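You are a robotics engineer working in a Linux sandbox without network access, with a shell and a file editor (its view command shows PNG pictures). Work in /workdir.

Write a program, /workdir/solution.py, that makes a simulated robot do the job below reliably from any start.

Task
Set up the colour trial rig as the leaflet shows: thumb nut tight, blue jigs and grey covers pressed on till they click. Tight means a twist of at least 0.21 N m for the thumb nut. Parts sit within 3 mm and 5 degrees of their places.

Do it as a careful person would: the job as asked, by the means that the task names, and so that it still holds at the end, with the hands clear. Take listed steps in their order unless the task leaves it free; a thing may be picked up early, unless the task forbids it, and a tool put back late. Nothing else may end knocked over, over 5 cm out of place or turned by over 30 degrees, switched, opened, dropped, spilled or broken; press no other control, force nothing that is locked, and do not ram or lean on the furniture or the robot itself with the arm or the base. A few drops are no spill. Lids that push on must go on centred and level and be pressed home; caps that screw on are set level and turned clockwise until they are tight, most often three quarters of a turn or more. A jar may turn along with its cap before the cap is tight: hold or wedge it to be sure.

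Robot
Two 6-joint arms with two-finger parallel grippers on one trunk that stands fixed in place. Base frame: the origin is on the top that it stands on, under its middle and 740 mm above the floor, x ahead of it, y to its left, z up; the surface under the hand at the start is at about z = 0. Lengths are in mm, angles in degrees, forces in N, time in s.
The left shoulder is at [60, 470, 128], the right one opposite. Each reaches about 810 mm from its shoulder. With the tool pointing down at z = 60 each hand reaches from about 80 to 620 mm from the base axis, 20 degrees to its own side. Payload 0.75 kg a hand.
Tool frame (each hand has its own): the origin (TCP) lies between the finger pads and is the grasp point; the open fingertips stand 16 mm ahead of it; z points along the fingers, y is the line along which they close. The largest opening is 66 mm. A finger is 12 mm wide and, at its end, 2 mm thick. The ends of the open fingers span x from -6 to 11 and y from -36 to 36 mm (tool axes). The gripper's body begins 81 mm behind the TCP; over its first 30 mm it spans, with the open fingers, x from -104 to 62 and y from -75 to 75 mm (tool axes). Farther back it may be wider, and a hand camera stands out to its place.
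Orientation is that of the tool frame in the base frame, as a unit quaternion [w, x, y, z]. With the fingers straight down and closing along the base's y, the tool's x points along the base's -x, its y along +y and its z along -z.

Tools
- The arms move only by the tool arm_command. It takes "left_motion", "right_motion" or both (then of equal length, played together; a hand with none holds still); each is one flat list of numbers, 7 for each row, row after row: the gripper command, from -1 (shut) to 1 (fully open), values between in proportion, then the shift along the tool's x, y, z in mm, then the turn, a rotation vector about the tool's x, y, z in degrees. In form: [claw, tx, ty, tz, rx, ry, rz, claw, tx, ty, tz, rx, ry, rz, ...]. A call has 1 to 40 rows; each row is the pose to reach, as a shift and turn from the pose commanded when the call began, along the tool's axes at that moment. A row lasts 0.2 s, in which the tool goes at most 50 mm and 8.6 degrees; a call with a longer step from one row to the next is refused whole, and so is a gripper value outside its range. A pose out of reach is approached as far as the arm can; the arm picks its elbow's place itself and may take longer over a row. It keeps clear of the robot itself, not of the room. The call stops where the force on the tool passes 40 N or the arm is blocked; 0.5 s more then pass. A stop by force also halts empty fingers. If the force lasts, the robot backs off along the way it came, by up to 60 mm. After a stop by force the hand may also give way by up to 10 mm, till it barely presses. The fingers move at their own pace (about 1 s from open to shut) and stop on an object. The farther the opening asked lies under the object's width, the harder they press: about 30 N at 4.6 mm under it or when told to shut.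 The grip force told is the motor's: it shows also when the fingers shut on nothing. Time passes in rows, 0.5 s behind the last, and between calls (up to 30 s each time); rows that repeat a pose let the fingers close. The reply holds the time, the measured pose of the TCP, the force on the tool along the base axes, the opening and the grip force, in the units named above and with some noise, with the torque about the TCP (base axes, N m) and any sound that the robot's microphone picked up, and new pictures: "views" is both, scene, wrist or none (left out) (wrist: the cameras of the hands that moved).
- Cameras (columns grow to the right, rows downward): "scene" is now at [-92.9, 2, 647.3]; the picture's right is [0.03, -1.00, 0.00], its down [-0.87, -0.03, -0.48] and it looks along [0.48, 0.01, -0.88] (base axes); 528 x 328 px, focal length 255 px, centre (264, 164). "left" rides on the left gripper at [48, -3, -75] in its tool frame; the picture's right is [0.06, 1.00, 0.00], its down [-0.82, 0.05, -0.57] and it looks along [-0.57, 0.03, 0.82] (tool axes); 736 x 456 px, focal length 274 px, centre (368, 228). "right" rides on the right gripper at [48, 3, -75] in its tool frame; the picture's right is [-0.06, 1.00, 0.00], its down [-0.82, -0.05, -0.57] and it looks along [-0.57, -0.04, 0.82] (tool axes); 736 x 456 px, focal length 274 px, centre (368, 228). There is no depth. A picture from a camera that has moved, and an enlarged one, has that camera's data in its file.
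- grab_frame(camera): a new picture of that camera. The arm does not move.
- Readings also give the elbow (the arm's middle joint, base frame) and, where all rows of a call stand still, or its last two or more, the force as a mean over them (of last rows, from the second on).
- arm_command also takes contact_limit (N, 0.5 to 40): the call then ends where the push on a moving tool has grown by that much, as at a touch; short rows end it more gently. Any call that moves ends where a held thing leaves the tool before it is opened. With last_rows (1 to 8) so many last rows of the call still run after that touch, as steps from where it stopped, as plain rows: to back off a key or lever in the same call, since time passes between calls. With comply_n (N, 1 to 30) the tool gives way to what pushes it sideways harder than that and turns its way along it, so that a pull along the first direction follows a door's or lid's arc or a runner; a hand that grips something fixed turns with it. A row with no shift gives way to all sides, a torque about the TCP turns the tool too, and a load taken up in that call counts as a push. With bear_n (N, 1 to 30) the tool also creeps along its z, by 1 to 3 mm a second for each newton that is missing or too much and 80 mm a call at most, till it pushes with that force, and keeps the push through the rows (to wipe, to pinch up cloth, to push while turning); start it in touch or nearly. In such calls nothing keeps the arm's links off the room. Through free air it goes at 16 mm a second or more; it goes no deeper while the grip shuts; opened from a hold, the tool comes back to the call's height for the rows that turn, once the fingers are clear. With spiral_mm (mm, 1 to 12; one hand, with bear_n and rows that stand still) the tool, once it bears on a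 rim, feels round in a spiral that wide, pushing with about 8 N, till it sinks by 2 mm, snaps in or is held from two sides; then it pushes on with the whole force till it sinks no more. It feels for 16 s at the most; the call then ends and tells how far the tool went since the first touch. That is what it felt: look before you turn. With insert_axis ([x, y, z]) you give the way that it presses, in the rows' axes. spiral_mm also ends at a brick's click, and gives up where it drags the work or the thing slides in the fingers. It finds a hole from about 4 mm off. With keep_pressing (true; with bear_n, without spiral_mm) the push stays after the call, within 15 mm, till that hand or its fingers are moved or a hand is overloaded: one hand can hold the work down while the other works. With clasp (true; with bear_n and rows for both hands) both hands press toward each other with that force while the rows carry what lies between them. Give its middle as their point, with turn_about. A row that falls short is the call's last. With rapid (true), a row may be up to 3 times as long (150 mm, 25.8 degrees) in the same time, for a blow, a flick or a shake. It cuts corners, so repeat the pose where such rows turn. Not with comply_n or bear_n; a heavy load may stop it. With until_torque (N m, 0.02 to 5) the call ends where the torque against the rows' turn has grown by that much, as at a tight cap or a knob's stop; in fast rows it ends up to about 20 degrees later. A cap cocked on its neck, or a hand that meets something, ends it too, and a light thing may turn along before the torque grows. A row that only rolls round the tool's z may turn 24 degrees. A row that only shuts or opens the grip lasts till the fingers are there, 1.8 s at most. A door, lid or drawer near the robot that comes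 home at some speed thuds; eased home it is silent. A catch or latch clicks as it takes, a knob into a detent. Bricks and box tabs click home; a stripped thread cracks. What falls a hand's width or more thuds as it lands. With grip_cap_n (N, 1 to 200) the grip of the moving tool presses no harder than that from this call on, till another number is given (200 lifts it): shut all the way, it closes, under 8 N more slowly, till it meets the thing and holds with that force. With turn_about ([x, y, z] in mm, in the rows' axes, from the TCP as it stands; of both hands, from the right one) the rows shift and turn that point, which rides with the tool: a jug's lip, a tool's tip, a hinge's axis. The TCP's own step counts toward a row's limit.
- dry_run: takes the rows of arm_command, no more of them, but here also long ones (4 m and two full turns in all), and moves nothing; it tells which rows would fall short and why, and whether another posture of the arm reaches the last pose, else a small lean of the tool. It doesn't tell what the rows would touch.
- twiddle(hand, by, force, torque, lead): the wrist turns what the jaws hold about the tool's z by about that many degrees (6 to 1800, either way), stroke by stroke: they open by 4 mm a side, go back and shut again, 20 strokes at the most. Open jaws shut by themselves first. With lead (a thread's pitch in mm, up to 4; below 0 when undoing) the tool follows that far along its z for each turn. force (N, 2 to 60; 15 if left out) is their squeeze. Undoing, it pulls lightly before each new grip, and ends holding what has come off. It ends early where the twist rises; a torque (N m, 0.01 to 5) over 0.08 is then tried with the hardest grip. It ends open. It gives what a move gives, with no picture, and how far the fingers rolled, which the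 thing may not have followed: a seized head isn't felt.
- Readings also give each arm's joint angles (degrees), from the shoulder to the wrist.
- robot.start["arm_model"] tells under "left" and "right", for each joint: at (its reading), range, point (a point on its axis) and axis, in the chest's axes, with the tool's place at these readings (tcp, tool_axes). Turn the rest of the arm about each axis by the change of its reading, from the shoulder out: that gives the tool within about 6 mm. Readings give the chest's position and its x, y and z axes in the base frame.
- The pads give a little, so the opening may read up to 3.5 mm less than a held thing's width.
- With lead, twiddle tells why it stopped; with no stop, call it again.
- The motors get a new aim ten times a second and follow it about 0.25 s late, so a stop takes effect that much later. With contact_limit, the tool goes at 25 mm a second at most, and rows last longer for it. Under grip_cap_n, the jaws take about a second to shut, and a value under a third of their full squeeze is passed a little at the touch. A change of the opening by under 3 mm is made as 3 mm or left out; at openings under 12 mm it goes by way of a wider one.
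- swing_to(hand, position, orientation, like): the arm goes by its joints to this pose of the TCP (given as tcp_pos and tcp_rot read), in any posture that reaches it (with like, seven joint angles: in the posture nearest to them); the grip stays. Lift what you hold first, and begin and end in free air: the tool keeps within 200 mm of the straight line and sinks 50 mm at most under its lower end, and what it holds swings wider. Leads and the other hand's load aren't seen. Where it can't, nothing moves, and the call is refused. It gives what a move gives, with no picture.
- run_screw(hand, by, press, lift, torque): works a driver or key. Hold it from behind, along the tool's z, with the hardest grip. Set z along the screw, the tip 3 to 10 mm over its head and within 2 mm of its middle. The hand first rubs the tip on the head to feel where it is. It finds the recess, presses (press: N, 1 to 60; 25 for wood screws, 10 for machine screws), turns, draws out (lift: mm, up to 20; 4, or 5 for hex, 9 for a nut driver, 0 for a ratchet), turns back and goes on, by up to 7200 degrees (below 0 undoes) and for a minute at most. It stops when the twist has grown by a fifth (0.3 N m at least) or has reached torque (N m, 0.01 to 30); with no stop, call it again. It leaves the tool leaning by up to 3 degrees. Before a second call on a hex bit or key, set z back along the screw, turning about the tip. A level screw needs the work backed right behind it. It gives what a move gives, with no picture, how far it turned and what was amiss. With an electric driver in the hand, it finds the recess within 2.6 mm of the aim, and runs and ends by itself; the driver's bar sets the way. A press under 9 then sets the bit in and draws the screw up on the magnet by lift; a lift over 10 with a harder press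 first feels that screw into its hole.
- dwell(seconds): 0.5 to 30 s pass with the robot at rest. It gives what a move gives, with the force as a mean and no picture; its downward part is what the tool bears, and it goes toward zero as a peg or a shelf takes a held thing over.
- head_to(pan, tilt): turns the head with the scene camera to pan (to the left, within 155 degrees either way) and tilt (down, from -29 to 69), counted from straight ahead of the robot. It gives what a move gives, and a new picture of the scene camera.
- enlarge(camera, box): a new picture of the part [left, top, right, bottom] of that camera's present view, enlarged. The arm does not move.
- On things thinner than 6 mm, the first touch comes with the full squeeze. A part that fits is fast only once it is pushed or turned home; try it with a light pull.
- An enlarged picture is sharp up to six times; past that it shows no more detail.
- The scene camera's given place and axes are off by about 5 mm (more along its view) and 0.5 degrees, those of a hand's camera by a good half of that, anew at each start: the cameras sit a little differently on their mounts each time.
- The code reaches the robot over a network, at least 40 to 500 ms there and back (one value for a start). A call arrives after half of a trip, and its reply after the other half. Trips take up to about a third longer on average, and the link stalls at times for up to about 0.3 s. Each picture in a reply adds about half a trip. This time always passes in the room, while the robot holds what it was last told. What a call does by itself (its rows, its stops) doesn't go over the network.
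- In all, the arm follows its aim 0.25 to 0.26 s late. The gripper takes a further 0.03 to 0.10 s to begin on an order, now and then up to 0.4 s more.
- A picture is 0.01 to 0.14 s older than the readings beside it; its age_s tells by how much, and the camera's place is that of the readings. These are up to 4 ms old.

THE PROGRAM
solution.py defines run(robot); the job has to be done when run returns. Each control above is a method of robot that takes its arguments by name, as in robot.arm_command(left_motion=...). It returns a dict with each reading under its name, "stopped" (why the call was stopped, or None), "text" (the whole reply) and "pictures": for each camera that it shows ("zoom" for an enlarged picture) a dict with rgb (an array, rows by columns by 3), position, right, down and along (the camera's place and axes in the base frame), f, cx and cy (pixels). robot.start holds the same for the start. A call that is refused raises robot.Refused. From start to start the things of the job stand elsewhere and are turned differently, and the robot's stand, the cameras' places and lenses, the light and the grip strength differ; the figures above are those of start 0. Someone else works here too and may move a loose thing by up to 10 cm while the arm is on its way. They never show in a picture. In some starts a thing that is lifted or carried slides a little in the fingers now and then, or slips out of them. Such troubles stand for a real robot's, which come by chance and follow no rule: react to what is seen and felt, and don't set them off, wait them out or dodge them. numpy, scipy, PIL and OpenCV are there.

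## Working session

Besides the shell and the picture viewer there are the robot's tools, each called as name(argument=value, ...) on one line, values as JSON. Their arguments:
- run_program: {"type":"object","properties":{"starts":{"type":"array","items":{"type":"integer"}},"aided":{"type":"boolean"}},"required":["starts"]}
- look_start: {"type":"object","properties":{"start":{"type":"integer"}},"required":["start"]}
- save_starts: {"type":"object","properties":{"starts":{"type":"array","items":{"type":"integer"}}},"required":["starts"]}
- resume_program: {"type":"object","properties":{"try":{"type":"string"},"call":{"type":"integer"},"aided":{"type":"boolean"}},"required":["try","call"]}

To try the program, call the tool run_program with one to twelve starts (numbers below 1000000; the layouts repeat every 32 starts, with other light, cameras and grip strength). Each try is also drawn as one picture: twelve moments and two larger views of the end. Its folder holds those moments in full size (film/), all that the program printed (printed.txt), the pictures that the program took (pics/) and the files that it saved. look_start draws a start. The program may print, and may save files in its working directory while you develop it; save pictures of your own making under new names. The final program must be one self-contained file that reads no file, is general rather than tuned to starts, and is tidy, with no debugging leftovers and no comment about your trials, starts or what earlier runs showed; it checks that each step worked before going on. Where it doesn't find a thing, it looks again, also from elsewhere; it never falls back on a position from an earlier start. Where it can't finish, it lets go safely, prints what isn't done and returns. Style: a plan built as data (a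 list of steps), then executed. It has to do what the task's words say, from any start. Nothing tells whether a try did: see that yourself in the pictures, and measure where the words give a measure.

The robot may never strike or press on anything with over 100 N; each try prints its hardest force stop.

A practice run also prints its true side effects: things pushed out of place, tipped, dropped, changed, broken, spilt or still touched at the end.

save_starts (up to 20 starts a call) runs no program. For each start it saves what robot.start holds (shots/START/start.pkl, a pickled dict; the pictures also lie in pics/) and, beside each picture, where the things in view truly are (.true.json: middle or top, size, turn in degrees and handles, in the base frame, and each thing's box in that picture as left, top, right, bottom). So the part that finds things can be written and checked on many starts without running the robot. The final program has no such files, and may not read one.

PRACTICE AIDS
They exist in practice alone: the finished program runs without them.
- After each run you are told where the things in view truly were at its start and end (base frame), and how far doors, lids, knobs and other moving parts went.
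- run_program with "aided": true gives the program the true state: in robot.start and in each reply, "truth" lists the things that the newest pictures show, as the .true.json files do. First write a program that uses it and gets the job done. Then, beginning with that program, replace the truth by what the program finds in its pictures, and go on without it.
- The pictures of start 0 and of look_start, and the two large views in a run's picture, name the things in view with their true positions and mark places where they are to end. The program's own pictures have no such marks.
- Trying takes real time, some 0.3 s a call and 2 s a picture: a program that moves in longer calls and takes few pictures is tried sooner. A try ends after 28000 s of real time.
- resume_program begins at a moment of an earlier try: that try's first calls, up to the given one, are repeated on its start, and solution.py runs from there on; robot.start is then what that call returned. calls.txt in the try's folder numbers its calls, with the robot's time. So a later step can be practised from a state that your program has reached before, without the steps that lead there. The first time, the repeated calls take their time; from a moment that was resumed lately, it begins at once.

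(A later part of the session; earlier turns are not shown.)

```bash
cd /workdir && cat src/j_skills.py
```

```text
# --------------------------------------------------------------------------
# Taking things and putting them down
# --------------------------------------------------------------------------

ELBOW_ROOM = 130.0  # things as near as this may keep the hand from another


def takeable(arms, thing, obstacles, limit=np.inf):
    return any(best_stance(arm, thing, grasp, alike(thing.kind, thing.T), obstacles, 0, limit - grasp.cost)
               for grasp in thing.kind.grasps for arm in arms)


def clearing(cell, things, wanted=None):
    """A move that takes one of some things out of the way, or away from a wanted one. None if there is none."""
    for thing in things:
        obstacles = cell.obstacles(thing)
        spots = free_spots(thing, obstacles, cell.rig, (wanted or thing).middle, ELBOW_ROOM + 20 if wanted else 90)
        as_it_lies = Destination(thing, releases(thing, spots, [thing.kind.lie(thing.T)]), obstacles)
        move = righting(thing, spots, obstacles).move(cell.arms, thing.T) or as_it_lies.move(cell.arms, thing.T)
        if move:
            return move
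    return None


def hemmed_in(cell):
    """The loose things that the hands could not take once the rig has grown up to their turn."""
    found, grown_up = [], []
    for kind, group in itertools.groupby(cell.seats, lambda seat: seat.kind):
        grown_up += [apply(cell.rig.T @ seat.T, kind.shape.cloud) for seat in group]
        fixed = Obstacles(grown_up + [TRUNK.cloud] + [t.cloud for t in cell.things if not t.loose])
        found += [t for t in cell.loose(kind)
                  if np.linalg.norm(t.middle - cell.rig.middle) < 260 and not takeable(cell.arms, t, fixed, 6)]
    return found


def next_move(cell, kind, goals, lift):
    """The best move toward getting a thing of a kind to one of the goals: straight there, or by way of the table."""
    arms, loose = cell.arms, cell.loose()
    on_rig = lying_over(Thing(kind, goals[0][0]), goals[0][0], loose) + lying_over(cell.rig, cell.rig.T, loose)
    in_the_way = [t for t in on_rig if t.kind is not kind]
    covered = {t: lying_over(t, t.T, loose) for t in [t for t in on_rig if t.kind is kind][:1] or cell.loose(kind)}
    things = [t for t in covered if not covered[t]]
    move = clearing(cell, in_the_way or ([] if things else sum(covered.values(), [])))
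    if move:
        return move

    def options(thing):
        """Ways to move a thing, the shortest first."""
        obstacles = cell.obstacles(thing)
        direct = Destination(thing, goals, obstacles, lift, final=True)
        yield direct.move(arms, thing.T, EASY[True])
        spots = free_spots(thing, obstacles, cell.rig)
        righted = righting(thing, spots, obstacles)
        yield righted.move(arms, thing.T, EASY[False])
        yield restaging(arms, thing, spots, obstacles, (direct, righted)).move(arms, thing.T) if takeable(
            arms, thing, obstacles) else None
        yield direct.move(arms, thing.T) or righted.move(arms, thing.T)

    things = things or list(covered)
    for moves in zip(*map(options, things)):
        if any(moves):
            return min(filter(None, moves), key=lambda m: m.cost - m.thing.seen_close + 3 * (m.thing.merit == 0))
    for thing in things:
        apart = {t: np.linalg.norm(t.middle - thing.middle) for t in loose if t is not thing}
        move = clearing(cell, sorted((t for t in apart if apart[t] < ELBOW_ROOM), key=apart.get), thing)
        if move:
            return move
    return None


def close_in(arm, T, back):
    """Goes to the tool pose T along the fingers, from that far back."""
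    arm.settle(T @ shift(z=12 - back), 2, 3)
    arm.glide(T @ shift(z=-14), 12)
    arm.settle(T @ shift(z=-12), 2, 5, 2)
    arm.glide(T, 5)
    arm.settle(T, 1.2, 0.9, 3)


def grip(thing, pick):
    """Shuts the fingers on a thing, coming from the stance's hover."""
    arm = pick.arm
    close_in(arm, pick.tool, np.linalg.norm(pick.way(pick.empty)))
    arm.set_opening(0)
    if not -6 < arm.width - pick.grasp.width < 3:
        raise Trouble("the %s was missed" % thing.kind.name)
    arm.load = Load(thing, inv(pick.grasp.T), pick)


def confirmed(cell, move):
    """Looks at the thing from the hover. Returns the move fitted to what is seen, or None if it has to be planned anew."""
    thing, pick = move.thing, move.pick
    cell.travel(pick.arm, pick.empty, pick.opening)
    if not cell.look_for(thing, pick.arm):
        pick.arm.tried.append(pick.tool)
        thing.misses += 1
        if thing.misses > 2:
            cell.forget(thing)
        return None
    place = min((T for T, _ in alike(thing.kind, thing.T)), key=lambda T: np.abs(T - pick.place)[:3, :3].sum())
    change = to_twist(inv(pick.place) @ place)
    if np.linalg.norm(change[:3]) > 15 or np.linalg.norm(change[3:]) > 12:
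        return None
    pick = stance(pick.arm, thing, pick.grasp, place, cell.obstacles(thing))
    if pick and abs(pick.opening - pick.arm.opening) > 2:
        pick.arm.set_opening(pick.opening)
    return pick and move._replace(pick=pick)


def let_go(put):
    """Opens the fingers and draws them back."""
    arm = put.arm
    if arm.load:
        arm.load.thing.T = arm.pose @ arm.load.grip
    arm.set_opening(put.opening)
    arm.load = None
    arm.draw(put.way(put.empty))


def set_down(cell, put):
    """Lays the load on the table and looks how it has come to lie."""
    arm, load, thing = put.arm, put.arm.load, put.arm.load.thing
    cell.travel(arm, put.loaded)
    with contextlib.suppress(Trouble):
        cell.check_grip(arm, cell.view(arm))
    lowest = [apply(place, thing.shape.points)[:, 2].min() for place in (put.place, put.tool @ load.grip)]
    T = shift(z=lowest[0] - lowest[1]) @ put.tool
    arm.glide(shift(z=6) @ T, 10)
    arm.glide(shift(z=-0.5) @ T, 4, free=False)
    let_go(put)
    lie = thing.kind.lie(thing.T)
    cell.upset |= {thing.kind} if lie not in thing.kind.usual else set()
    level = min((rx(lie) @ rz(yaw) for yaw in thing.kind.turns), key=lambda R: angle_between(R[2, :3], thing.T[2, :3]))
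    foot = min(apply(thing.T, thing.shape.points), key=lambda point: point[2])
    thing.T = about(foot, swing(thing.T[:3, :3] @ level[2, :3], UP)) @ thing.T
    thing.T = shift(z=-apply(thing.T, thing.shape.points)[:, 2].min()) @ thing.T
    cell.look_for(thing, arm)


def carry_out(cell, move):
    """Takes a thing up, and puts it down again unless the move is final. Returns whether it was where it was expected."""
    move = confirmed(cell, move)
    if move is None:
        return False
    thing, pick, arm = move.thing, move.pick, move.pick.arm
    arm.tried.append(pick.tool)
    try:
        grip(thing, pick)
    except Trouble:
        cell.upset.add(thing.kind)
        raise
    cell.check_grip(arm, cell.view(arm))
    arm.draw(pick.way(pick.loaded))
    arm.tried.append(move.put.tool)
    if not move.final:
        set_down(cell, move.put)
    return True


def fetch(cell, kind, goals, lift):
    """Takes up a thing of a kind so that it can go to one of the goals. Returns the stance for that."""
    for _ in range(12):
        cell.examine_doubtful()
        if not cell.loose(kind):
            cell.search(kind)
        if not cell.loose(kind):
            raise Trouble("no %s is to be seen" % kind.name)
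        move = next_move(cell, kind, goals, lift)
        if move is None:
            cell.examine(cell.loose(kind))
            move = next_move(cell, kind, goals, lift)
        if move is None:
            raise Trouble("no way to take a %s" % kind.name)
        if carry_out(cell, move) and move.final:
            return move.put
    raise Trouble("no %s could be taken up" % kind.name)


def make_safe(cell):
    """After a trouble: puts a load back where it was taken from, even one held by an edge, and draws the hand clear."""
    arm = cell.at_work
    if arm is None:
        return
    if arm.holds():
        rise(cell, arm, UP)
        set_down(cell, arm.load.origin)
    elif arm.load:
        if arm.width > THINNEST:
            rise(cell, arm, UP)
            cell.travel(arm, arm.load.origin.loaded)
            arm.set_opening(arm.load.origin.opening)
        cell.forget(arm.load.thing)
        arm.load = None
    elif arm.squeeze > 5:
        arm.set_opening(arm.width + 10)
    rise(cell, arm, -arm.pose[:3, 2])


def rise(cell, arm, direction):
    """Moves in a straight line till the hand and its load are in free air."""
    obstacles, goal = cell.obstacles(), None
    for distance in range(0, 130, 10):
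        q = arm.solve(shift(*(direction * distance)) @ arm.pose, 1)
        if q is None:
            break
        goal = arm.tool(q)
        if obstacles.clearance(arm, q, arm.width, arm.load) >= ROOMY:
            break
    if goal is not None:
        arm.glide(goal, 8, free=False)
```

```bash
cd /workdir && cat src/g_planning.py src/l_plan.py
```

```text
# --------------------------------------------------------------------------
# Room to move: obstacles, routes and the choice of grasps
# --------------------------------------------------------------------------

JOINT_REACH = np.array([9, 9, 8, 4, 4, 2])  # about how far the hand goes for a degree of each joint
TIGHT, ROOMY = 1.5, 14.0  # the clearance wanted at the work, and on the way


class Thing:
    def __init__(self, kind, T, merit=0.0):
        self.kind, self.shape, self.merit = kind, kind.shape, merit
        self.T = self.surveyed = T
        self.seat = None
        self.seen_close = False
        self.misses = 0

    @property
    def loose(self):
        return self.seat is None and self.kind in PARTS

    @property
    def doubtful(self):
        return self.loose and not self.seen_close and self.merit < 0.75

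    @property
    def middle(self):
        return apply(self.T, self.shape.centre)

    @property
    def cloud(self):
        return apply(self.T, self.shape.cloud)


class Load:
    """A thing in the hand; grip is its pose in the tool's frame, and origin the stance in which it was taken."""

    def __init__(self, thing, grip, origin=None):
        self.thing, self.shape, self.grip, self.origin = thing, thing.shape, grip, origin


class Obstacles:
    """The table top and a cloud of points to keep away from."""

    def __init__(self, clouds):
        points = np.vstack(clouds)
        self.points = points[np.argsort(points[:, 1])]
        self.y = self.points[:, 1].copy()

    def around(self, points, T, reach):
        """The lowest of some points at pose T, and the obstacles near them, in their own frame."""
        world = apply(T, points)
        low, high = world.min(0) - reach, world.max(0) + reach
        slab = self.points[slice(*np.searchsorted(self.y, (low[1], high[1])))]
        slab = slab[slab[:, 2] > low[2]]
        return low[2] + reach, apply(inv(T), slab[(slab[:, 0] > low[0]) & (slab[:, 0] < high[0])])

    def gap(self, shape, T, reach):
        height, near = self.around(shape.points, T, reach)
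        return min(height, shape.gap(near, reach))

    def finger_gap(self, T, opening, reach):
        height, near = self.around(np.vstack(finger_points(opening)), T, reach)
        near[:, 1] = np.abs(near[:, 1]) - opening / 2
        return min(height, FINGER.gap(near, reach))

    def clearance(self, arm, q, opening, load=None, reach=ROOMY):
        """The room round the fingers and their load; the bulkier parts of the arm need some more."""
        frames = arm.frames(q)
        T = frames[-1]
        return min(self.finger_gap(T, opening, reach), self.gap(PALM, T, reach + 5) - 5,
                   self.gap(LIMB, frames[2], reach + 5) - 5,
                   self.gap(load.shape, T @ load.grip, reach) if load else reach,
                   np.interp(stand_gap(arm, T, opening), (-5, 0, 10, 20), (0, TIGHT, 4, reach + ROOMY)))


def stand_gap(arm, T, opening):
    """How far the hand is from the zone round its stand which the robot refuses to enter."""
    if np.linalg.norm((T[:3, 3] - 100 * T[:3, 2] - arm.shoulder)[:2]) > 300:
        return np.inf
    x, y, z = (apply(T, np.vstack([*finger_points(opening), PALM.cloud[::7]])) - arm.shoulder * (1, 1, 0)).T
    return min(np.maximum(np.hypot(x, y) - radius, z - top).min() for radius, top in ((110, 85), (55, 170)))


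def raised(arm, q, height):
    """A posture with the tool higher, and nearer to the shoulder where the reach calls for it."""
    T = arm.tool(q)
    inward = unit((arm.shoulder - T[:3, 3]) * (1, 1, 0))
    for pull in (0, 0.3, 0.6, 1, -0.5) if height else ():
        higher = arm.solve(shift(*(height * (UP + pull * inward))) @ T, 2)
        if higher is not None and np.abs(higher - q).max() < 50:
            return higher
    return q


def route(arm, goal, obstacles, opening, margin=ROOMY):
    """Postures to pass on the way to a goal: over the things on the table, and no higher than needed."""
    start = arm.q

    def room(q):
        return obstacles.clearance(arm, q, opening, arm.load, margin)

    def underside(q):
        load = [apply(arm.load.grip, arm.load.shape.points)] if arm.load else []
        return apply(arm.tool(q), np.vstack([*finger_points(opening), PALM.points] + load))[:, 2].min()

    def free(a, b, least):
        shares = np.linspace(0, 1, int(np.abs(b - a) @ JOINT_REACH / 25) + 3)[1:]
        return all(room(a + (b - a) * share) >= least for share in np.random.default_rng(0).permutation(shares))

    leaving, arriving = min(room(start), margin) - 2, min(room(goal), margin) - 2
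    near = np.linalg.norm(arm.tool(start)[:3, 3] - arm.tool(goal)[:3, 3]) < 80
    if near and free(start, goal, min(leaving, arriving)):
        return [goal]
    for level in (100, 130, 165, 205, 250):
        first, last = (raised(arm, q, max(level - underside(q), 0)) for q in (start, goal))
        if free(start, first, leaving) and free(last, goal, arriving) and free(first, last, margin - 2):
            return [first, last, goal]
    way = explore(start, goal, lambda a, b: free(a, b, min(leaving, arriving)))
    if way is None:
        raise Trouble("no free way for the %s arm" % arm.name)
    return way


def explore(start, goal, free):
    """Grows trees of free moves from both ends till they meet. Returns the shortened way, or None."""
    rng, trees = np.random.default_rng(0), ([[start]], [[goal]])

    def nearest(tree, q):
        return min(tree, key=lambda branch: np.abs(branch[-1] - q) @ JOINT_REACH)

    for turn in range(1200):
        aim = start + (goal - start) * rng.uniform(-0.1, 1.1, 6) + rng.normal((0, -15, 0, 0, 0, 0), (14, 14, 18, 18, 18, 18))
        aim = np.clip(aim, np.r_[JOINT_LOW[:4] + 5, 20, -170], JOINT_HIGH - 5)
        branch = nearest(trees[turn % 2], aim)
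        q = branch[-1] + (aim - branch[-1]) * min(1, 200 / (np.abs(aim - branch[-1]) @ JOINT_REACH))
        if free(branch[-1], q):
            trees[turn % 2].append(branch + [q])
            other = nearest(trees[1 - turn % 2], q)
            if free(q, other[-1]):
                way, short = (branch + [q] + other[::-1])[::1 - turn % 2 * 2], []
                while len(way) > 1:
                    way = way[next(k for k in range(len(way) - 1, 0, -1) if k == 1 or free(way[0], way[k])):]
                    short.append(way[0])
                return short
    return None


def strain(q):
    """What speaks against a posture: a stretched elbow, and a wrist near its limits."""
    return (max(0, 55 - q[2]) / 10 + max(0, q[2] - 155) / 10 + abs(q[3]) / 50 + (q[5] / 130) ** 2
            + max(0, q[4] - 112) / 10 + max(0, 35 - q[4]) / 10)


class Stance:
    """The hand at a thing: where it grips, and where it hovers empty and loaded."""

    def __init__(self, arm, grasp, place, opening, empty, loaded, cost):
        self.arm, self.grasp, self.place, self.opening = arm, grasp, place, opening
        self.empty, self.loaded, self.cost, self.tool = empty, loaded, cost, place @ grasp.T

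    def way(self, hover):
        """The shift from the grip to a hover."""
        return self.arm.tool(hover)[:3, 3] - self.tool[:3, 3]


def stance(arm, thing, grasp, place, obstacles, lift=0.0, limit=np.inf):
    """Plans a grasp of a thing at a place, which it has to leave straight up by lift. None if there is no room."""
    T = place @ grasp.T
    q = arm.solve(T)
    if q is None or strain(q) >= limit:
        return None
    gaps = {grasp.width + spare: obstacles.clearance(arm, q, grasp.width + spare, reach=6) for spare in (14, 8)}
    opening = max(gaps, key=lambda width: min(gaps[width], 3) + width / 100)
    if gaps[opening] < TIGHT:
        return None
    itself, load = Obstacles([apply(place, thing.shape.cloud)]), Load(thing, inv(grasp.T))

    def hover(direction, least, clear):
        for distance in range(15, 170, 15):
            there = arm.solve(shift(*(direction * distance)) @ T, 3)
            if there is None or np.abs(there - q).max() > 50 or obstacles.clearance(arm, there, opening, reach=2) < TIGHT:
                return None
            if distance >= least and clear(there) >= ROOMY - 2:
                return there
        return None

    empty = hover(-T[:3, 2], 60, lambda there: min(o.clearance(arm, there, opening) for o in (obstacles, itself)))
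    if empty is None:
        return None
    inward = unit((arm.shoulder - T[:3, 3]) * (1, 1, 0))
    for slant in (0, 0.35) if lift == 0 and place[2, 3] < 45 else (0,):
        loaded = q if lift is None else hover(unit(UP + slant * inward), lift + 15,
                                              lambda there: obstacles.clearance(arm, there, grasp.width, load))
        if loaded is not None:
            cost = max(strain(q), strain(loaded)) + (6 - gaps[opening]) / 3 + (opening < grasp.width + 10) / 2
            cost += 6 * slant + 3 * arm.sameness(T) + max(10 - stand_gap(arm, T, opening), 0)
            return Stance(arm, grasp, place, opening, empty, loaded, cost)
    return None


def best_stance(arm, thing, grasp, places, obstacles, lift=0.0, limit=np.inf):
    """The cheapest stance at any of some (pose, cost) places."""
    hand = apply(grasp.T, np.vstack([*finger_points(grasp.width + 8), PALM.points]))
    rows = np.array([place[2] for place, _ in places])
    upright = (rows[:, :3] @ grasp.T[:3, 2] < -0.25) & ((hand @ rows[:, :3].T).min(0) + rows[:, 3] > TIGHT)
    postures = [(arm.solve(place @ grasp.T), place, cost) for (place, cost), ok in zip(places, upright) if ok and cost < limit]
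    best = None
    for _, place, cost in sorted((p for p in postures if p[0] is not None), key=lambda p: strain(p[0]) + p[2]):
        found = stance(arm, thing, grasp, place, obstacles, lift, limit - cost)
        if found and found.cost + cost < limit:
            found.cost += cost
            best, limit = found, found.cost
    return best


def alike(kind, T):
    """The poses in which a thing looks as it does at T, at no cost."""
    return [(T @ rz(yaw), 0.0) for yaw in kind.turns]


EASY = {True: 7.5, False: 14.0}  # the most that a good move costs, to the rig or to the table
Move = collections.namedtuple("Move", "thing pick put cost final")


class Destination:
    """Some (pose, cost) places for a thing; it remembers the best stance there for each arm and grasp."""

    def __init__(self, thing, places, obstacles, lift=0.0, final=False):
        self.thing, self.obstacles, self.final = thing, obstacles, final
        self.grasps = sorted((g for g in thing.kind.grasps if places and not (final and g.rough)), key=lambda g: g.cost)
        self.stance = functools.cache(lambda arm, grasp: best_stance(arm, thing, grasp, places, obstacles, lift))

    def move(self, arms, T, limit=np.inf):
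        """The best move that brings the thing here from pose T, or None."""
        thing, places, best = self.thing, alike(self.thing.kind, T), None
        for grasp, arm in itertools.product(self.grasps, arms):
            pick = grasp.cost < limit and best_stance(arm, thing, grasp, places, self.obstacles, 0, limit - grasp.cost)
            put = pick and self.stance(arm, grasp)
            if put and grasp.cost + pick.cost + put.cost < limit:
                limit = grasp.cost + pick.cost + put.cost
                best = Move(thing, pick, put, limit, self.final)
        return best


def free_spots(thing, obstacles, rig, shunned=(0, 0), distance=0):
    """A few roomy points of the table with their costs: near the thing and the rig, and a distance off a shunned point."""
    x, y = rig.T[:2, 3]
    spots = np.mgrid[130:500:20, y - 390:y + 390:20].reshape(2, -1).T
    spots = spots[np.linalg.norm(spots - shunned[:2], axis=1) > distance]
    room = cKDTree(obstacles.points[:, :2]).query(spots)[0] - thing.shape.radius
    cost = np.maximum(60 - room, 0) / 15 + np.linalg.norm(spots - thing.middle[:2], axis=1) / 300
    cost += np.linalg.norm(spots - (x - 80, y), axis=1) / 200
    hidden = (spots[:, 0] > x) & (np.abs(spots[:, 1] - y) < 190)
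    chosen = []
    for k in np.argsort(cost):
        if room[k] > 8 and not hidden[k] and all(np.linalg.norm(spots[k] - spots[j]) > 110 for j in chosen):
            chosen.append(k)
    return [(spots[k], cost[k]) for k in chosen[:5]]


LETTING_GO = ((0, 0), (0, 9), (12, 0), (-12, 0), (22, 0), (-22, 0))  # lean, and height over the table


def releases(thing, spots, tilts, ways=LETTING_GO):
    """Poses at some spots from which the thing, let go, comes to lie with one of the tilts, the first if it can be."""
    shape = thing.shape
    lies = [(shift(z=height) @ toppled(tilt + lean, shape) @ rz(spin), abs(lean) / 10 + height ** 0.5 - 2.5 * gain)
            for gain, tilt in enumerate(reversed(tilts)) for lean, height in ways
            if thing.kind.lie(rx(tilt + lean)) == tilt for spin in ((90, -90) if shape.round else (0,))]
    return [(shift(*spot) @ rz(yaw) @ T, cost + extra) for spot, cost in spots
            for yaw in range(0, 360, 30) for T, extra in lies]


def righting(thing, spots, obstacles):
    """The destination at which a thing comes to lie in a handier way than now."""
    tilts = thing.kind.tilts
    return Destination(thing, releases(thing, spots, tilts[:tilts.index(thing.kind.lie(thing.T))]), obstacles)


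def restaging(arms, thing, spots, obstacles, onward):
    """The destination at which a thing lies as it does now, but can go on to one of the onward destinations."""
    places, known = [], {}
    for place, cost in releases(thing, spots, [thing.kind.lie(thing.T)], LETTING_GO[:1]):
        key = tuple(np.r_[place[:2, 3], 10 * place[:3, 2], 10 * place[:3, 0] * (not thing.shape.round)].round())
        if key not in known:
            known[key] = next(filter(None, (d.move(arms, place, EASY[d.final]) for d in onward)), None)
        if known[key]:
            places.append((place, cost + known[key].cost))
    return Destination(thing, places, obstacles)


def lying_over(thing, T, others):
    """Those of the others that a thing at pose T would meet when it is lifted."""
    raised = [inv(shift(z=height) @ T) for height in range(4, 120, 4)]
    near = [t for t in others if t is not thing
            and np.linalg.norm((t.middle - apply(T, thing.shape.centre))[:2]) < t.shape.radius + thing.shape.radius]
    return [t for t in near if t.middle[2] > T[2, 3] - 15
            and any(thing.shape.gap(apply(back, t.cloud), 0) < -(1 if thing.kind is SHIELD else 2.5) for back in raised)]
# --------------------------------------------------------------------------
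# The plan
# --------------------------------------------------------------------------

CORNERS = dict(zip(("far left", "near left", "far right", "near right"), PINS))
ATTEMPTS = 8
Step = collections.namedtuple("Step", "title action seat")


def find_rig(cell, _):
    """Folds the arms away and looks over the table, from other angles too if the base does not show."""
    for arm in cell.arms:
        arm.sweep([cell.parking(arm)])
    for pan in (0, -20, 20):
        cell.survey(pan)
        if cell.rig:
            return
    raise Trouble("the base is not to be seen")


def calibrate(cell, _):
    for arm in reversed(cell.arms):
        if not arm.calibrated:
            cell.calibrate(arm)
    if not all(arm.calibrated for arm in cell.arms):
        raise Trouble("the hands' cameras do not find the base")
    cell.park()
    cell.align_scene()


def make_room(cell, _):
    """Looks for the parts that are missing, and moves aside those that the growing rig would shut in."""
    sought = set()
    for _ in range(8):
        cell.examine_doubtful()
        for kind in PARTS:
            if len(cell.loose(kind)) < kind.count and kind not in sought:
                sought.add(kind)
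                cell.search(kind)
        move = clearing(cell, hemmed_in(cell))
        if move is None:
            return
        carry_out(cell, move)


def stand_clear(cell, _):
    cell.park()


def make_seats():
    def four(name, kind, height, catches, rest=0.0, hosts=(None,) * 4):
        return [Seat("%s %s" % (corner, name), kind, shift(*at, height) @ rz(-90), catches, rest, host)
                for (corner, at), host in zip(CORNERS.items(), hosts)]

    jigs = four("jig", JIG, 80.3, (30.7,), 0.7)
    return [Seat("drive wheel", WHEEL, shift(z=30), (62, 25)), *four("spindle", SPINDLE, 30, (22,)),
            Seat("spray shield", SHIELD, shift(z=55), (56, 37, 26)), Seat("thumb nut", NUT, shift(z=74), (18,), 7.5),
            *four("cone", CONE, 57.3, (54, 23)), *jigs, *four("cover", COVER, 151.6, (29,), 1, jigs)]


def make_plan(seats):
    base = Seat("base", BASE, np.eye(4), ())
    fastening = {NUT: [("run down", run_down), ("tighten", tighten)],
                 JIG: [("turn", turn_round), ("press home", press_home), ("straighten", turn_round)],
                 COVER: [("press home", press_home), ("straighten", turn_round)]}
    plan = [Step("find the base", find_rig, base), Step("calibrate the hands", calibrate, base),
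            Step("make room round the base", make_room, base)]
    plan += [Step("%s the %s" % (verb, seat.name), action, seat)
             for seat in seats for verb, action in [("put on", put_on)] + fastening.get(seat.kind, [])]
    plan += [Step("check the %s" % seat.name, turn_round, seat) for seat in seats if seat.kind is COVER]
    return plan + [Step("take the hands clear", stand_clear, base)]


def recover(cell):
    """Brings the hands to safety after a trouble, and looks at the table anew."""
    for _ in range(3):
        try:
            make_safe(cell)
            cell.survey()
            return
        except (Trouble, cell.robot.Refused, ValueError) as trouble:
            print("While recovering:", trouble)


def run(robot):
    seats = make_seats()
    cell, plan, failures = Cell(robot, seats), make_plan(seats), collections.Counter()
    while True:
        undone = [step for step in plan if step not in step.seat.done]
        if not undone or failures[undone[0]] == ATTEMPTS:
            break
        step = undone[0]
        try:
            step.action(cell, step.seat)
            step.seat.done.add(step)
            for arm in cell.arms:
                arm.tried.clear()
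        except (Trouble, robot.Refused, ValueError) as trouble:
            print("Could not %s: %s." % (step.title, trouble))
            failures[step] += 1
            recover(cell)
    print("Not done: %s." % "; ".join(step.title for step in undone) if undone else "The rig is set up.")
```

```bash
cd /workdir && cat src/i_cell.py src/c_parts.py
```

```text
# --------------------------------------------------------------------------
# The work cell: what is known about it, and looking at it with the hands
# --------------------------------------------------------------------------


WALL = np.mgrid[FAR_EDGE:FAR_EDGE + 1, -900:900:12, 8:400:12].reshape(3, -1).T

SEARCH_ROUND = ((0, 0), (150, 0), (0, -200), (220, -330), (0, -480), (-170, -330), (-170, 0), (0, 200), (-170, 280),
                (220, 300), (0, 520), (0, -680))  # points of the table to look at for a lost thing, counted from the rig


def farthest_apart(postures, count):
    """A varied choice of postures, in an order that is short to go through."""
    Q, weights = np.array(postures), np.array([2, 2, 1.5, 1, 1.3, 0.5])
    chosen = [np.abs(Q - np.median(Q, 0)).sum(1).argmin()]
    while len(chosen) < min(count, len(Q)):
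        chosen.append(np.min([np.linalg.norm((Q - Q[k]) * weights, axis=1) for k in chosen], 0).argmax())
    order = [chosen.pop(0)]
    while chosen:
        order.append(chosen.pop(np.argmin([np.abs(Q[k] - Q[order[-1]]).max() for k in chosen])))
    return Q[order]


class Cell:
    def __init__(self, robot, seats):
        self.robot, self.seats = robot, seats
        self.arms = [Arm(robot, "left"), Arm(robot, "right")]
        self.things, self.rig, self.clutter = [], None, np.zeros((0, 3))
        self.upset = set()  # kinds of which a thing may have fallen over
        self.at_work, self.sightings = None, []
        self.scene, self.scene_error = None, np.eye(4)

    # What is where

    def standing(self):
        """The things that are in no hand."""
        held = [arm.load.thing for arm in self.arms if arm.load]
        return [t for t in self.things if t not in held]

    def forget(self, thing):
        """Gives up what is known of a thing, which may have fallen anywhere."""
        self.upset.add(thing.kind)
        self.things = [t for t in self.things if t is not thing]

    @property
    def clicks(self):
        return sum(arm.clicks for arm in self.arms)

    def loose(self, kind=None):
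        return [t for t in self.standing() if t.loose and kind in (None, t.kind)]

    def obstacles(self, *ignored):
        wall = [WALL + (t.T[0, 3], 0, 0) for t in self.things if t.kind is LEAFLET]
        return Obstacles([self.clutter, TRUNK.cloud] + wall + [t.cloud for t in self.standing() if t not in ignored])

    def neighbours(self, thing):
        return [(t.shape, t.T) for t in self.standing() if t is not thing and t.kind is not LEAFLET
                and np.linalg.norm(t.middle - thing.middle) < t.shape.radius + thing.shape.radius + 60]

    # Moving about

    @staticmethod
    def parking(arm):
        return arm.solve(shift(200, -520 * arm.side, 300) @ DOWN)

    def park(self):
        if self.at_work:
            self.travel(self.at_work, self.parking(self.at_work))
            self.at_work = None

    def travel(self, arm, goal, opening=None, margin=ROOMY):
        """Takes an arm to a posture, with the other one out of its way."""
        if self.at_work is not arm:
            self.park()
            self.at_work = arm
        widest = arm.width if arm.load else max(arm.width, opening or 0)
        arm.sweep(route(arm, goal, self.obstacles(), widest, margin), opening=opening)
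        if np.linalg.norm((arm.pose - arm.tool(goal))[:3, 3]) > 20:
            raise Trouble("the %s arm has met something on its way" % arm.name)

    def viewpoints(self, arm, target, distance, tilts, margin):
        """Postures in free air from which the hand's camera sees a point."""
        obstacles, postures = self.obstacles(), []
        for azimuth, tilt, roll in itertools.product(range(0, 360, 30), tilts, range(0, 360, 45)):
            q = arm.solve(gazing(arm, target, distance, azimuth, tilt, roll), 8)
            if (q is not None and abs(q[3]) < 80 and abs(q[5]) < 150
                    and obstacles.clearance(arm, q, FULL_OPENING, reach=margin) >= margin):
                postures.append(q)
        return postures

    def visit(self, thing, count):
        """Takes a hand to places from which a thing shows well, at a slant, and yields it at each."""
        points, others = thing.cloud[::len(thing.cloud) // 40 + 1], self.neighbours(thing) + [(TRUNK, np.eye(4))]
        options, visited = [], []
        for arm in self.arms:
            for q in self.viewpoints(arm, thing.middle, 190, (35, 50), 25):
                eye = (arm.tool(q) @ arm.mount)[:3, 3]
                met = np.min([shape.entry(T, eye, unit(points - eye))[0] for shape, T in others], 0)
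                hidden = np.mean(met < np.linalg.norm(points - eye, axis=1) - 8)
                cost = 10 * hidden + strain(q) + (arm is not self.at_work) + 3 * arm.sameness(arm.tool(q))
                options.append((cost, arm, q, eye))
        for _, arm, q, eye in sorted(options, key=lambda option: option[0]):
            if len(visited) < count and all(np.linalg.norm(eye - other) > 90 for other in visited):
                visited.append(eye)
                arm.tried.append(arm.tool(q))
                self.travel(arm, q, FULL_OPENING)
                yield arm

    # Looking with the scene camera

    def scene_view(self):
        view = View(self.scene, camera_pose(self.scene) @ self.scene_error)
        view.screens = [(TRUNK, np.eye(4))] + [limb for arm in self.arms for limb in arm.limbs()]
        return view

    def survey(self, pan=0):
        self.park()
        overview = self.robot.head_to(pan=pan, tilt=58)["pictures"]["scene"]
        tiles = [self.robot.enlarge(camera="scene", box=tile)["pictures"]["zoom"] for tile in TILES]
        self.scene = stitched(overview, tiles)
        self.read_scene()

    def read_scene(self):
        view = self.scene_view()
        missing = {kind: 1 for kind in FIXTURES if not any(t.kind is kind for t in self.things)}
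        if missing:
            self.things += find(Overhead(view, self.things), missing, self.things)
            self.rig = next((t for t in self.things if t.kind is BASE), None)
        self.clutter = self.take_stock(view).clutter([t for t in self.things if not t.doubtful])

    def align_scene(self):
        """Corrects the scene camera's place, so that it shows the rig where the hands found it."""
        view = self.scene_view()
        given, points = view.T, corners((-85, 85), (-85, 85), [30])
        pixels = view.project(apply(self.rig.surveyed, points))

        def misfit(twist):
            view.T = given @ from_twist(twist)
            return np.r_[(view.project(apply(self.rig.T, points)) - pixels).ravel() / 0.5, twist / (4, 4, 7, 0.5, 0.5, 0.5)]

        self.scene_error = from_twist(least_squares(misfit, np.zeros(6)).x)
        self.things = [self.rig]
        self.read_scene()

    def take_stock(self, view, centre=None, radius=np.inf):
        """Brings the loose things up to date: all of them, or those that a hand sees round a point."""
        close = centre is not None
        old = [t for t in self.loose() if not close or np.linalg.norm(t.middle - centre) < radius]
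        known = [t for t in self.standing() if t not in old]
        flat = Overhead(view, known)
        region = np.linalg.norm(GRID - view.on_level(view.project(centre), 0), axis=2) < radius if close else BENCH
        self.things = [t for t in self.things if t not in old]
        wanted = {kind: kind.count - sum(t.kind is kind for t in self.things) for kind in PARTS}
        found = find(flat, wanted, known, region, self.upset, old)
        if not close:
            astray = {kind: wanted[kind] - sum(t.kind is kind for t in found) for kind in PARTS if kind in self.upset}
            found += find(flat, astray, known + found, ~BENCH, self.upset)
        for new in found:
            same = [t for t in old if t.kind is new.kind and np.linalg.norm(t.middle - new.middle) < 25]
            thing = min(same, key=lambda t: np.linalg.norm(t.middle - new.middle), default=new)
            if close or not thing.seen_close or np.linalg.norm(thing.middle - new.middle) > 8:
                thing.T, thing.seen_close = new.T, close
            thing.merit = new.merit
            self.things.append(thing)
            if not thing.doubtful:
                self.clutter = self.clutter[np.hypot(*(self.clutter - thing.middle).T[:2]) > thing.shape.radius + 15]
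            old = [t for t in old if t is not thing]
        for thing in old:
            if not flat.refutes(thing) and sum(t.kind is thing.kind for t in self.things) < thing.kind.count:
                thing.merit = 0.0
                self.things.append(thing)
        return flat

    # Looking with the hands

    def view(self, arm):
        view = hand_view(arm, arm.picture())
        view.screens = [(TRUNK, np.eye(4))] + ([(arm.load.shape, arm.pose @ arm.load.grip)] if arm.load else [])
        return view

    def calibrate(self, arm):
        """Looks at the base from many sides, to learn where the hand and its camera truly are."""
        for q in farthest_apart(self.viewpoints(arm, apply(self.rig.T, (0, 0, 30)), 250, (10, 25, 40), 45), 9):
            self.travel(arm, q, FULL_OPENING, margin=35)
            view = self.view(arm)
            found = seek_landmark(BASE.shape, self.rig.T, view, 20 if arm.calibrated else 46)
            if found.support > 0.65:
                self.sightings.append(Sighting(arm, arm.joints, self.rig, view, found))
                adjust(self.arms, self.sightings)
                arm.calibrated = sum(s.arm is arm for s in self.sightings) >= 3

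    def look_for(self, thing, arm):
        """Looks at a loose thing from where the hand is. Returns whether it is there."""
        view, centre = self.view(arm), thing.middle
        for radius in (thing.shape.radius + 65, 200):
            self.take_stock(view, centre, radius)
            if thing in self.things:
                return thing.merit > 0
        return False

    def examine(self, things):
        """Takes a hand's camera to each of some loose things, and forgets those that it does not find."""
        for thing in things:
            if thing in self.things and not any(self.look_for(thing, arm) or thing not in self.things
                                                for arm in self.visit(thing, 2)):
                self.forget(thing)

    def examine_doubtful(self):
        self.examine([t for t in self.things if t.doubtful])

    def search(self, kind):
        """Looks for one more loose thing of a kind: with the scene camera, and then all over the table with the hands'."""
        count = len(self.loose(kind))
        self.upset.add(kind)
        self.survey()
        self.examine_doubtful()
        for x, y in SEARCH_ROUND:
            if len(self.loose(kind)) > count:
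                return
            target = self.rig.T[:3, 3] + (x, y, 0)
            postures = [(arm, q) for arm in self.arms for q in self.viewpoints(arm, target, 300, (0, 15, 30), 25)]
            if postures:
                arm, q = min(postures, key=lambda option: strain(option[1]) + 5 * option[0].tool(option[1])[2, 2])
                self.travel(arm, q, FULL_OPENING)
                self.take_stock(self.view(arm), target, 240)

    def drift(self, view):
        """The small move that takes the rig from where it is known to where this view shows it."""
        members = [t for t in self.things if t is self.rig or (t.seat and t.kind not in (JIG, COVER))]
        assembly = joined([(t.shape, inv(self.rig.T) @ t.T) for t in members])
        others = [(t.shape, t.T) for t in self.things if t.seat and t not in members]
        found = fit(assembly, self.rig.T, [view], (1.5, 1.5, 1, 0.25, 0.25, 0.3), (8, 5, 4, 3, 3), others)
        return found.T @ inv(self.rig.T)

    def refit(self, thing, view, sigma, T=None):
        """Fits a thing near its known pose, or near T."""
        return fit(thing.shape, thing.T if T is None else T, [view], sigma, (12, 8, 6, 4, 3, 3), self.neighbours(thing))

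    def check_grip(self, arm, view):
        """Measures how the load lies in the hand; it may have slid along the pads, or swung or rolled between them."""
        load, tool, view.screens = arm.load, arm.pose, []

        def measured(T):
            return fit(load.shape, T, [view], (2, 0.6, 2, 1, 3, 1), (12, 8, 6, 4, 3, 3), frame=tool)

        down = -tool[2, :3] * (1, 0, 1)
        slides = [tool @ from_twist(np.r_[down * mm, 0, turn, 0]) @ inv(tool)
                  for mm in (0, 4, 8) for turn in (0, -9, 9, -18, 18)]
        rolls = (0, -7, 7, -14, 14, -21, 21) if load.thing.kind in (SHIELD, JIG) else (0,)
        found = measured(tool @ load.grip)
        for changes in (zip(slides[:1] * 6, rolls[1:]), zip(slides[1:], [0] * 14), itertools.product(slides[1:], rolls[1:])):
            if found.support < 0.8:
                best = max((measured(slide @ tool @ load.grip @ rz(roll)) for slide, roll in changes),
                           key=lambda other: other.support, default=found)
                found = best if best.support > found.support + 0.06 else found
        if found.support < 0.5:
            raise Trouble("the %s lies badly in the hand" % load.thing.kind.name)
        load.grip = inv(tool) @ found.T
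        view.screens = [(TRUNK, np.eye(4)), (load.shape, found.T)]
        return found
# --------------------------------------------------------------------------
# The hand and the things of the job
# --------------------------------------------------------------------------

FINGERTIP, PAD_MIDDLE = 16.3, 2.2
PINS = [(a * 42.43, b * 42.43) for b in (1, -1) for a in (1, -1)]
BOTH = (1, -1)


def finger_points(opening):
    sections = [((-2.3, 7.6), (0, 1.8), FINGERTIP), ((-11, 12.6), (0, 12.4), -8),
                ((-21, 19), (4, 26), -35), ((-27, 26), (8, 32), -75)]
    points = np.vstack([corners(x, y, [z]) for x, y, z in sections]) + (0, opening / 2, 0)
    return points, points * (1, -1, 1)


FINGER = Solid(finger_points(0)[0], "hand")
PALM = Shape([box((-28, 28), (-75, 75), (-100, -75), "hand"), box((20, 62), (-22, 22), (-105, -66), "hand"),
              box((-104, -20), (-23, 23), (-128, -83), "hand"), box((-42, 42), (-42, 42), (-235, -100), "hand")])


LIMB = Shape([box((-45, 45), (-45, 45), (0, 330), "hand")])


def trunk_shape():
    """The head's pole and the stands of the arms."""
    solids = [turned([(52, 0), (52, 20), (44, 60)], "hand"),
              Solid(np.vstack([ring(24, 60), ring(24, 520, (-110, 0))]), "hand")]
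    for y in (470, -470):
        solids += [turned([(r, 0), (r, top)], "hand", (60, y)) for r, top in ((112, 12), (77, 80), (52, 170))]
        solids.append(box((-130, 0), (y - 50, y + 50), (0, 80), "hand"))
    return Shape(solids, spacing=9)


TRUNK = trunk_shape()


def base_shape():
    posts = [(72, 0), (-72, 0), (0, 72), (0, -72)]
    solids = [bevelled(84.8, 84.8, 30, 2.6, "base"), turned([(5, 30), (5, 55)], "steel", n=16),
              turned([(4, 55), (4, 91), (3, 92)], "steel", n=16)]
    solids += [box((-11.8, 11.8), (side * 84.8, side * 107), (0, 3.7), "base") for side in BOTH]
    solids += [turned([(3.7, 30), (3.7, 51), (2.7, 52)], "steel", at, 16) for at in PINS]
    solids += [turned([(5, 30), (5, 55)], "steel", at, 16) for at in posts]
    return Shape(solids, [circle(5, 55, at, 16) for at in posts], 5)


def rack_shape():
    pins = [turned([(3.3, 10), (3.3, 34), (2.3, 35)], "steel", (0, 52 * k), 12) for k in (-1.5, -0.5, 0.5, 1.5)]
    return Shape([bevelled(30, 99.5, 10, 2, "black")] + pins, spacing=4)


def wheel(radius, disc, tag):
    """A rubber tyre round a disc, which shows on both faces."""
    return [turned([(radius - 1.4, 0.1), (radius, 1.4), (radius, 10.5), (radius - 1.4, 11.9)], "black"),
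            turned([(disc, 0), (disc, 0.1)], tag), turned([(disc, 11.9), (disc, 12)], tag)]


def spindle_shape():
    return Shape(wheel(24, 19.9, "steel") + [turned([(9, 12), (9, 48), (6.3, 50.7)], "steel", n=24),
                                             turned([(3.4, 50.7), (3.4, 80), (2.4, 81)], "steel", n=16)], [circle(4.2, 0)])


def nut_shape():
    return Shape([turned([(8.8, 0), (8.8, 3)], "brass"), turned([(14.4, 3), (14.4, 15.2)], "brass")],
                 [circle(radius, z) for radius, z in ((4.4, 0), (8.75, 0), (14.35, 3), (14.35, 15.2), (4.4, 15.2))])


def jig_shape():
    """The stem runs along z and the head along x; the head's long wall is on the +y side."""
    neck = [corners((-4.8, 4.8), (-3, 3), [40.6]), corners((-6, 6), (5.9, 8.9), [63.2]),
            corners((-7.7, 7.7), (6, 10), [67.3])]
    wall = [corners((-26.6, 26.6), (8, 10), [67.3]), corners((-32.8, 32.8), (8, 9.2), (69.8, 81)),
            corners((-28.6, 28.6), (8, 10), (69.8, 90.2))]
    solids = [turned([(6.15, 0), (6.15, 40.6)], "stem", n=16), Solid(np.vstack(neck[:2]), "jig"),
              Solid(np.vstack(neck[1:]), "jig"), Solid(np.vstack(wall), "jig")]
    for side in BOTH:
        barrel = [arch(8, 10, 90), arch(28.6, 10, 90), arch(32.9, 7.9, 90),
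                  corners((8, 28.6), (-10, 10), [81]), corners([32.8], (-9, 9), [81])]
        solids.append(Solid(np.vstack(barrel) * (side, 1, 1), "jig"))
    return Shape(solids)


def cover_shape():
    """Standing on its four feet, with its length along x."""
    profile = ((31, 10.8), (31, 12.6), (34, 11.8), (35.7, 10.5), (35.7, 9.5))
    crown = np.array([arch(side * x, radius, 18.7) for side in BOTH for x, radius in profile])
    wall = np.vstack([corners((-31, 31), (10.8, 12.6), (2.9, 18.7)), corners((-35.7, 35.7), (9.6, 11.4), (2.9, 18.7))])
    foot = np.vstack([corners((20.5, 31), (10.8, 12.6), (2.9, 5)), corners((26, 32.4), (10.8, 12.6), [0]),
                      corners([35.7], (9.6, 11.4), (3, 5))])
    return Shape([Solid(crown[:, k:k + 3].reshape(-1, 3), "cover") for k in range(0, 10, 2)]
                 + [Solid(wall * (1, side, 1), "cover") for side in BOTH]
                 + [Solid(foot * (end, side, 1), "cover") for end in BOTH for side in BOTH])


class Grasp:
    """A tool pose in a thing's frame: a point of the thing lies between the pads, depth behind their tips.
    A rough grasp is only for moving the thing about on the table."""

    def __init__(self, point, turn, depth, width, cost=0.0, rough=False):
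        self.T = shift(*point) @ turn @ DOWN @ shift(-PAD_MIDDLE, 0, depth - FINGERTIP)
        self.width, self.cost, self.rough = width, cost, rough


def from_above(height, depth, width, yaws=(0,), leans=(0, 10, -10, 20, -20, 30, -30, -40), along=0.0, rough=False):
    return [Grasp((along, 0, height), rz(yaw) @ ry(lean), depth - abs(lean) / 20, width, abs(lean) / 12, rough)
            for yaw in yaws for lean in leans]


def from_side(height, depth, width):
    """Grasps of a round thing that has fallen over."""
    return ([Grasp((0, 0, height), ry(way * lean), depth, width, 4, True) for lean in (80, 95, 110, 125) for way in BOTH]
            + from_above(height, depth + 2.5, width, leans=(40, 48, -48, 56, -56, 64, -64), rough=True))


def across_channel(edge, centre, radius, slant, depth, places, leans):
    """Grasps of a channel on its side, between the upper wall's edge (y, z) and the round back (z, radius).
    The tool slants toward the back; slanting the other way, it takes the lower wall's edge."""
    side, a = np.sign(edge[0]), np.radians(slant)
    width = radius + abs(edge[0] * np.sin(a)) + (centre - edge[1]) * np.cos(a)
    y, z = (0, centre) + (radius - width / 2) * np.array([-side * np.sin(a), np.cos(a)])
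    return [Grasp((along, y, z), rx(side * (slant - 90)) @ rz(yaw) @ ry(lean), depth - abs(lean) / 10, width,
                  abs(2 - abs(slant) / 15) + abs(lean) / 10 + abs(along) / 10, True)
            for along in places for yaw in (0, 180) for lean in leans]


def toppled(tilt, shape):
    """The shape lying on the table, tipped about its x."""
    T = rx(tilt) @ shift(*-shape.centre)
    return shift(z=-apply(T, shape.points)[:, 2].min()) @ T


class Kind:
    """tilts are the ways it can lie on a table, the handiest first; turns are the yaws that leave it the same."""

    def __init__(self, name, shape, colour, count=1, grasps=(), tilts=(0,), turns=range(0, 360, 15), usual=(0,)):
        self.name, self.shape, self.colour, self.count = name, shape, colour, count
        self.grasps, self.tilts, self.turns, self.usual = grasps, tilts, turns, usual

    def lie(self, T):
        """The tilt that a thing at pose T is nearest to."""
        return min(self.tilts, key=lambda tilt: min(angle_between((T @ rz(yaw))[2, :3], rx(tilt)[2, :3])
                                                    for yaw in self.turns))

    def is_usual(self, T):
        return self.lie(T) in self.usual + self.tilts[:1]


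BASE = Kind("base", base_shape(), "base", turns=(0, 180))
RACK = Kind("rack", rack_shape(), "black", turns=(0, 180))
LEAFLET = Kind("leaflet", Shape([Solid(np.vstack([corners((0, 190), (-210, 210), [0]),
                                                  corners([150], (-210, 210), [260])]), "paper")], spacing=10),
               "paper", turns=(0,))
WHEEL = Kind("drive wheel", Shape(wheel(35.6, 30.9, "red") + [turned([(12, 12), (12, 24.1)], "red")],
                                  [circle(5.4, 0), circle(5.4, 24.1)]),
             "red", 1, from_above(19.5, 5, 24) + from_side(19.5, 2.5, 24)
             + [Grasp((way * 21, 0, 6), rx(180) @ ry(way * lean), 3, 63, 4, True) for lean in (30, 42) for way in BOTH],
             (0, 90, 180))
SPINDLE = Kind("wheel spindle", spindle_shape(), "steel", 4,
               from_above(35, 10, 18) + from_side(35, 5.5, 18), (0, 106.6))
SHIELD = Kind("spray shield", Shape([box((-80, 80), (-80, 80), (0, 2.3), "white"),
                                     turned([(13.9, 2.3), (13.9, 18.6)], "white")],
                                    [circle(4.6, 18.6)] + [circle(10.5, 2.3, at) for at in PINS], 4),
              "white", 1, from_above(11.5, 6.5, 27.8, range(0, 90, 15)), turns=(0, 90, 180, 270))
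NUT = Kind("thumb nut", nut_shape(), "brass", 1, from_above(8.5, 5.5, 29.6) + from_side(9, 3.5, 29.6)
           + [Grasp((0, 0, 6.5), rx(180) @ ry(lean), 3.5, 29.6, 4, True) for lean in (0, 30, -30, 42, -42, 55, -55)], (0, 90, 180))
CONE = Kind("drip cone", Shape([turned([(18.9, 0), (18.9, 2), (13, 9)], "yellow"),
                                turned([(13, 9), (13, 20)], "yellow")], [circle(9.5, 20), circle(9.5, 0)]),
            "yellow", 4, from_above(15.5, 5, 26) + from_side(15.5, 3.5, 26)
            + [Grasp((0, 0, 1), rx(180) @ ry(lean), 3.5, 37.8, 4, True) for lean in (30, -30, 42, -42)], (0, 108, 180))
JIG = Kind("trial jig", jig_shape(), "jig", 4,
           [Grasp((0, 0, at), rz(yaw) @ ry(-lean), 3.5, 12.3, abs(lean - 50) / 10 + abs(at - 29) / 6)
            for at in (29, 34, 22) for lean in (50, 56, 63, 70) for yaw in (90, -90)]
           + [Grasp((0, 0, at), rz(yaw) @ ry(way * lean), 3.5, 12.3, 1 + abs(lean - 90) / 12 + abs(at - 34) / 6, True)
              for at in (34, 22, 10) for lean in (90, 72, 108, 125) for yaw in (90, -90) for way in BOTH]
           + [g for edge in ((10, 67.3), (-10, 81)) for slant, depth in ((0, 5), (20, 3))
              for g in across_channel(edge, 90, 10, slant, depth, (19, -19), (0, 25, -25))],
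           (87.4, -86.8), (0,), (87.4, -86.8))
COVER = Kind("primed cover", cover_shape(), "cover", 4, from_above(19, 6, 25.2)
             + across_channel((12.6, 2.9), 18.7, 12.6, 30, 2, [0], [0])
             + [g for slant, depth in ((15, 5.5), (0, 10.4))
                for g in across_channel((12.6, 2.9), 18.7, 12.6, slant, depth, (0, 13, -13), (0, 20, -20, 35, -35))]
             + [g for slant in (2, -35, -50) for g in across_channel((12.6, 2.9), 18.7, 12.6, slant, 3.5, [0], (0, 20, -20))]
             + [Grasp((0, 0, 12), rx(180) @ rz(yaw) @ ry(lean), 5, 25.2, 4, True) for yaw in (0, 180) for lean in (0, 20, -20)],
             (0, 90, 112, 135, 157, 180), (0, 180), (90,))
FIXTURES = (BASE, LEAFLET, RACK)
PARTS = (WHEEL, SPINDLE, SHIELD, NUT, CONE, JIG, COVER)
```

```bash
cd /workdir && cat dev/pl.py dev/plan_all.py dev/cv.sh; grep -c leant runs/038_*/trace.txt
```

```text
import sys; sys.path.insert(0,'/workdir/dev')
from n1 import *
class R0: start=pickle.load(open('/workdir/shots/0/start.pkl','rb'))
def cell_of(run,index=-1,drop=None):
    L=[d for d in pickle.load(open('/workdir/runs/%s/log.pkl'%run,'rb')) if d['arm']=='scene']; d=L[index] if index<50 else next(x for x in L if x['call']==index)
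    seats=make_seats(); c=Cell(R0,seats); c.things=things_of(d,seats); c.rig=next(t for t in c.things if t.kind is BASE); c.upset={KINDS[k] for k in d['upset']}
    c.things=[t for t in c.things if not(t.loose and t.kind is drop)]
    for t in c.things:
        if t.seat: t.seat.thing=t
    for a in c.arms: a.joints=c.parking(a)
    v=View(dict(rgb=cv2.imdecode(d['jpg'],1),f=d['f'],cx=d['c'][0],cy=d['c'][1]),d['T']); v.screens=[(TRUNK,np.eye(4))]+[l for a in c.arms for l in a.limbs()]
    c.clutter=c.take_stock(v).clutter([t for t in c.things if not t.doubtful]); c.v=v
    return c
def goals_of(c,seat):
    goal=c.rig.T@seat.T
    return [(goal @ rz(yaw), abs(yaw) / 180) for yaw in range(-180, 180, 15)] if seat.kind is JIG else alike(seat.kind, goal)
def chain(c,seat,n=6):
    out=[]; t0=time.process_time()
    for _ in range(n):
        m=next_move(c,seat.kind,goals_of(c,seat),seat.catches[0])
        if m is None: out.append('NOWAY'); break
        t=m.thing; out.append('%s%d:g%d c%.0f->%s'%('' if t.kind is seat.kind else t.kind.name,t.kind.lie(t.T),t.kind.grasps.index(m.pick.grasp),m.cost,'FINAL' if m.final else '%.0f'%angle_between(m.put.place[:3,2],UP)))
        if m.final: break
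        P=m.put.place; lie=t.kind.lie(P); level=min((rx(lie)@rz(y) for y in t.kind.turns),key=lambda R:angle_between(R[2,:3],P[2,:3]))
        P=about(apply(P,t.shape.centre),swing(P[:3,:3]@level[2,:3],UP))@P; t.T=shift(z=-apply(P,t.shape.points)[:,2].min())@P
    return ' | '.join(out)+'  %.0fs'%(time.process_time()-t0)
"""plan_all.py KIND... : chains for dropped things at random places on the way to the rig"""
import sys; sys.path.insert(0,'/workdir/dev')
from pl import *
LAYS=pickle.load(open(sorted(glob.glob('/workdir/dev/layouts*.pkl'),key=os.path.getsize)[-1],'rb'))
def scene(n,seat_name):
    seats=make_seats(); c=Cell(R0,seats); c.things=[Thing(KINDS[k],T,1) for k,T in LAYS[n]]; c.rig=next(t for t in c.things if t.kind is BASE)
    for a in c.arms: a.joints=c.parking(a)
    for s in seats:
        t=c.loose(s.kind)[0]
        if s.name==seat_name: return c,s,t
        t.T=c.rig.T@s.T; t.seat=s; s.thing=t
rng=np.random.default_rng(int(os.environ.get('SEED',0)))
for name in sys.argv[1:]:
    kind=next(k for k in PARTS if name in k.name)
    for tilt in kind.tilts:
        if os.environ.get('TILT') and tilt!=float(os.environ['TILT']): continue
        bad=0; N=int(os.environ.get('N',8)); steps=[]
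        for i in range(N):
            n=list(LAYS)[rng.integers(len(LAYS))]; names=[s.name for s in make_seats() if s.kind is kind]; c,s,t=scene(n,names[-1])
            O=c.obstacles(t); a=t.middle*(1,1,0); G_=Ground(c.things)
            while True:
                p=a+(c.rig.middle*(1,1,0)-a)*rng.uniform(0,1)+rng.normal(0,35,3)*(1,1,0); T=shift(*p)@rz(rng.uniform(0,360))@toppled(tilt,kind.shape)
                T=shift(z=G_.under(p,-8))@T
                if kind.shape.gap(apply(inv(T),O.points[O.points[:,2]>G_.under(p,-8)+0.5]),5)>0.3: break
            t.T=T; r=chain(c,s,8); steps.append(r.count('|')+1)
            if 'FINAL' not in r: bad+=1; print('   lay',n,'at',(t.middle-c.rig.T[:3,3]).round(),'from',(apply(T,kind.shape.centre)-c.rig.T[:3,3]).round(),'abs',p[:2].round(),r[:110],flush=True)
        print(kind.name,tilt,'bad',bad,'of',N,'moves',steps,flush=True)
#!/bin/bash
# cv.sh RUN FROMCALL TOCALL [regex for stock] [width]
python3 - "$@" <<'P'
import sys,re
run,a,b=sys.argv[1],int(sys.argv[2]),int(sys.argv[3]); pat=sys.argv[4] if len(sys.argv)>4 else 'cover'; W=int(sys.argv[5]) if len(sys.argv)>5 else 150
for l in open('/workdir/runs/%s/trace.txt'%run):
    m=re.match(r'\[(\d+)\]',l)
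    if not m or not a<=int(m[1])<=b: continue
    l=l.rstrip()
    if ' stock' in l: l=m[0]+' st '+'; '.join(re.sub(r'\s+',' ',p).replace('cover ','') for p in re.split(r'; |\ds ',l) if re.search(pat,p))
    elif 'MOVE' in l and ' to (' in l: continue
    elif 'MOVE' in l: l=l.split(' open')[0]
    elif not re.search('CARRY|PRINT|open 0|STEP put|gripfail',l): continue
    print(re.sub(r'\.\d\b','',l).replace('primed ','')[:W])
P
runs/038_start106/trace.txt:0
runs/038_start64/trace.txt:0
runs/038_start71/trace.txt:0
runs/038_start73/trace.txt:0
runs/038_start78/trace.txt:0
runs/038_start79/trace.txt:0
runs/038_start81/trace.txt:0
runs/038_start82/trace.txt:0
runs/038_start83/trace.txt:0
runs/038_start84/trace.txt:0
runs/038_start85/trace.txt:0
runs/038_start97/trace.txt:0
```

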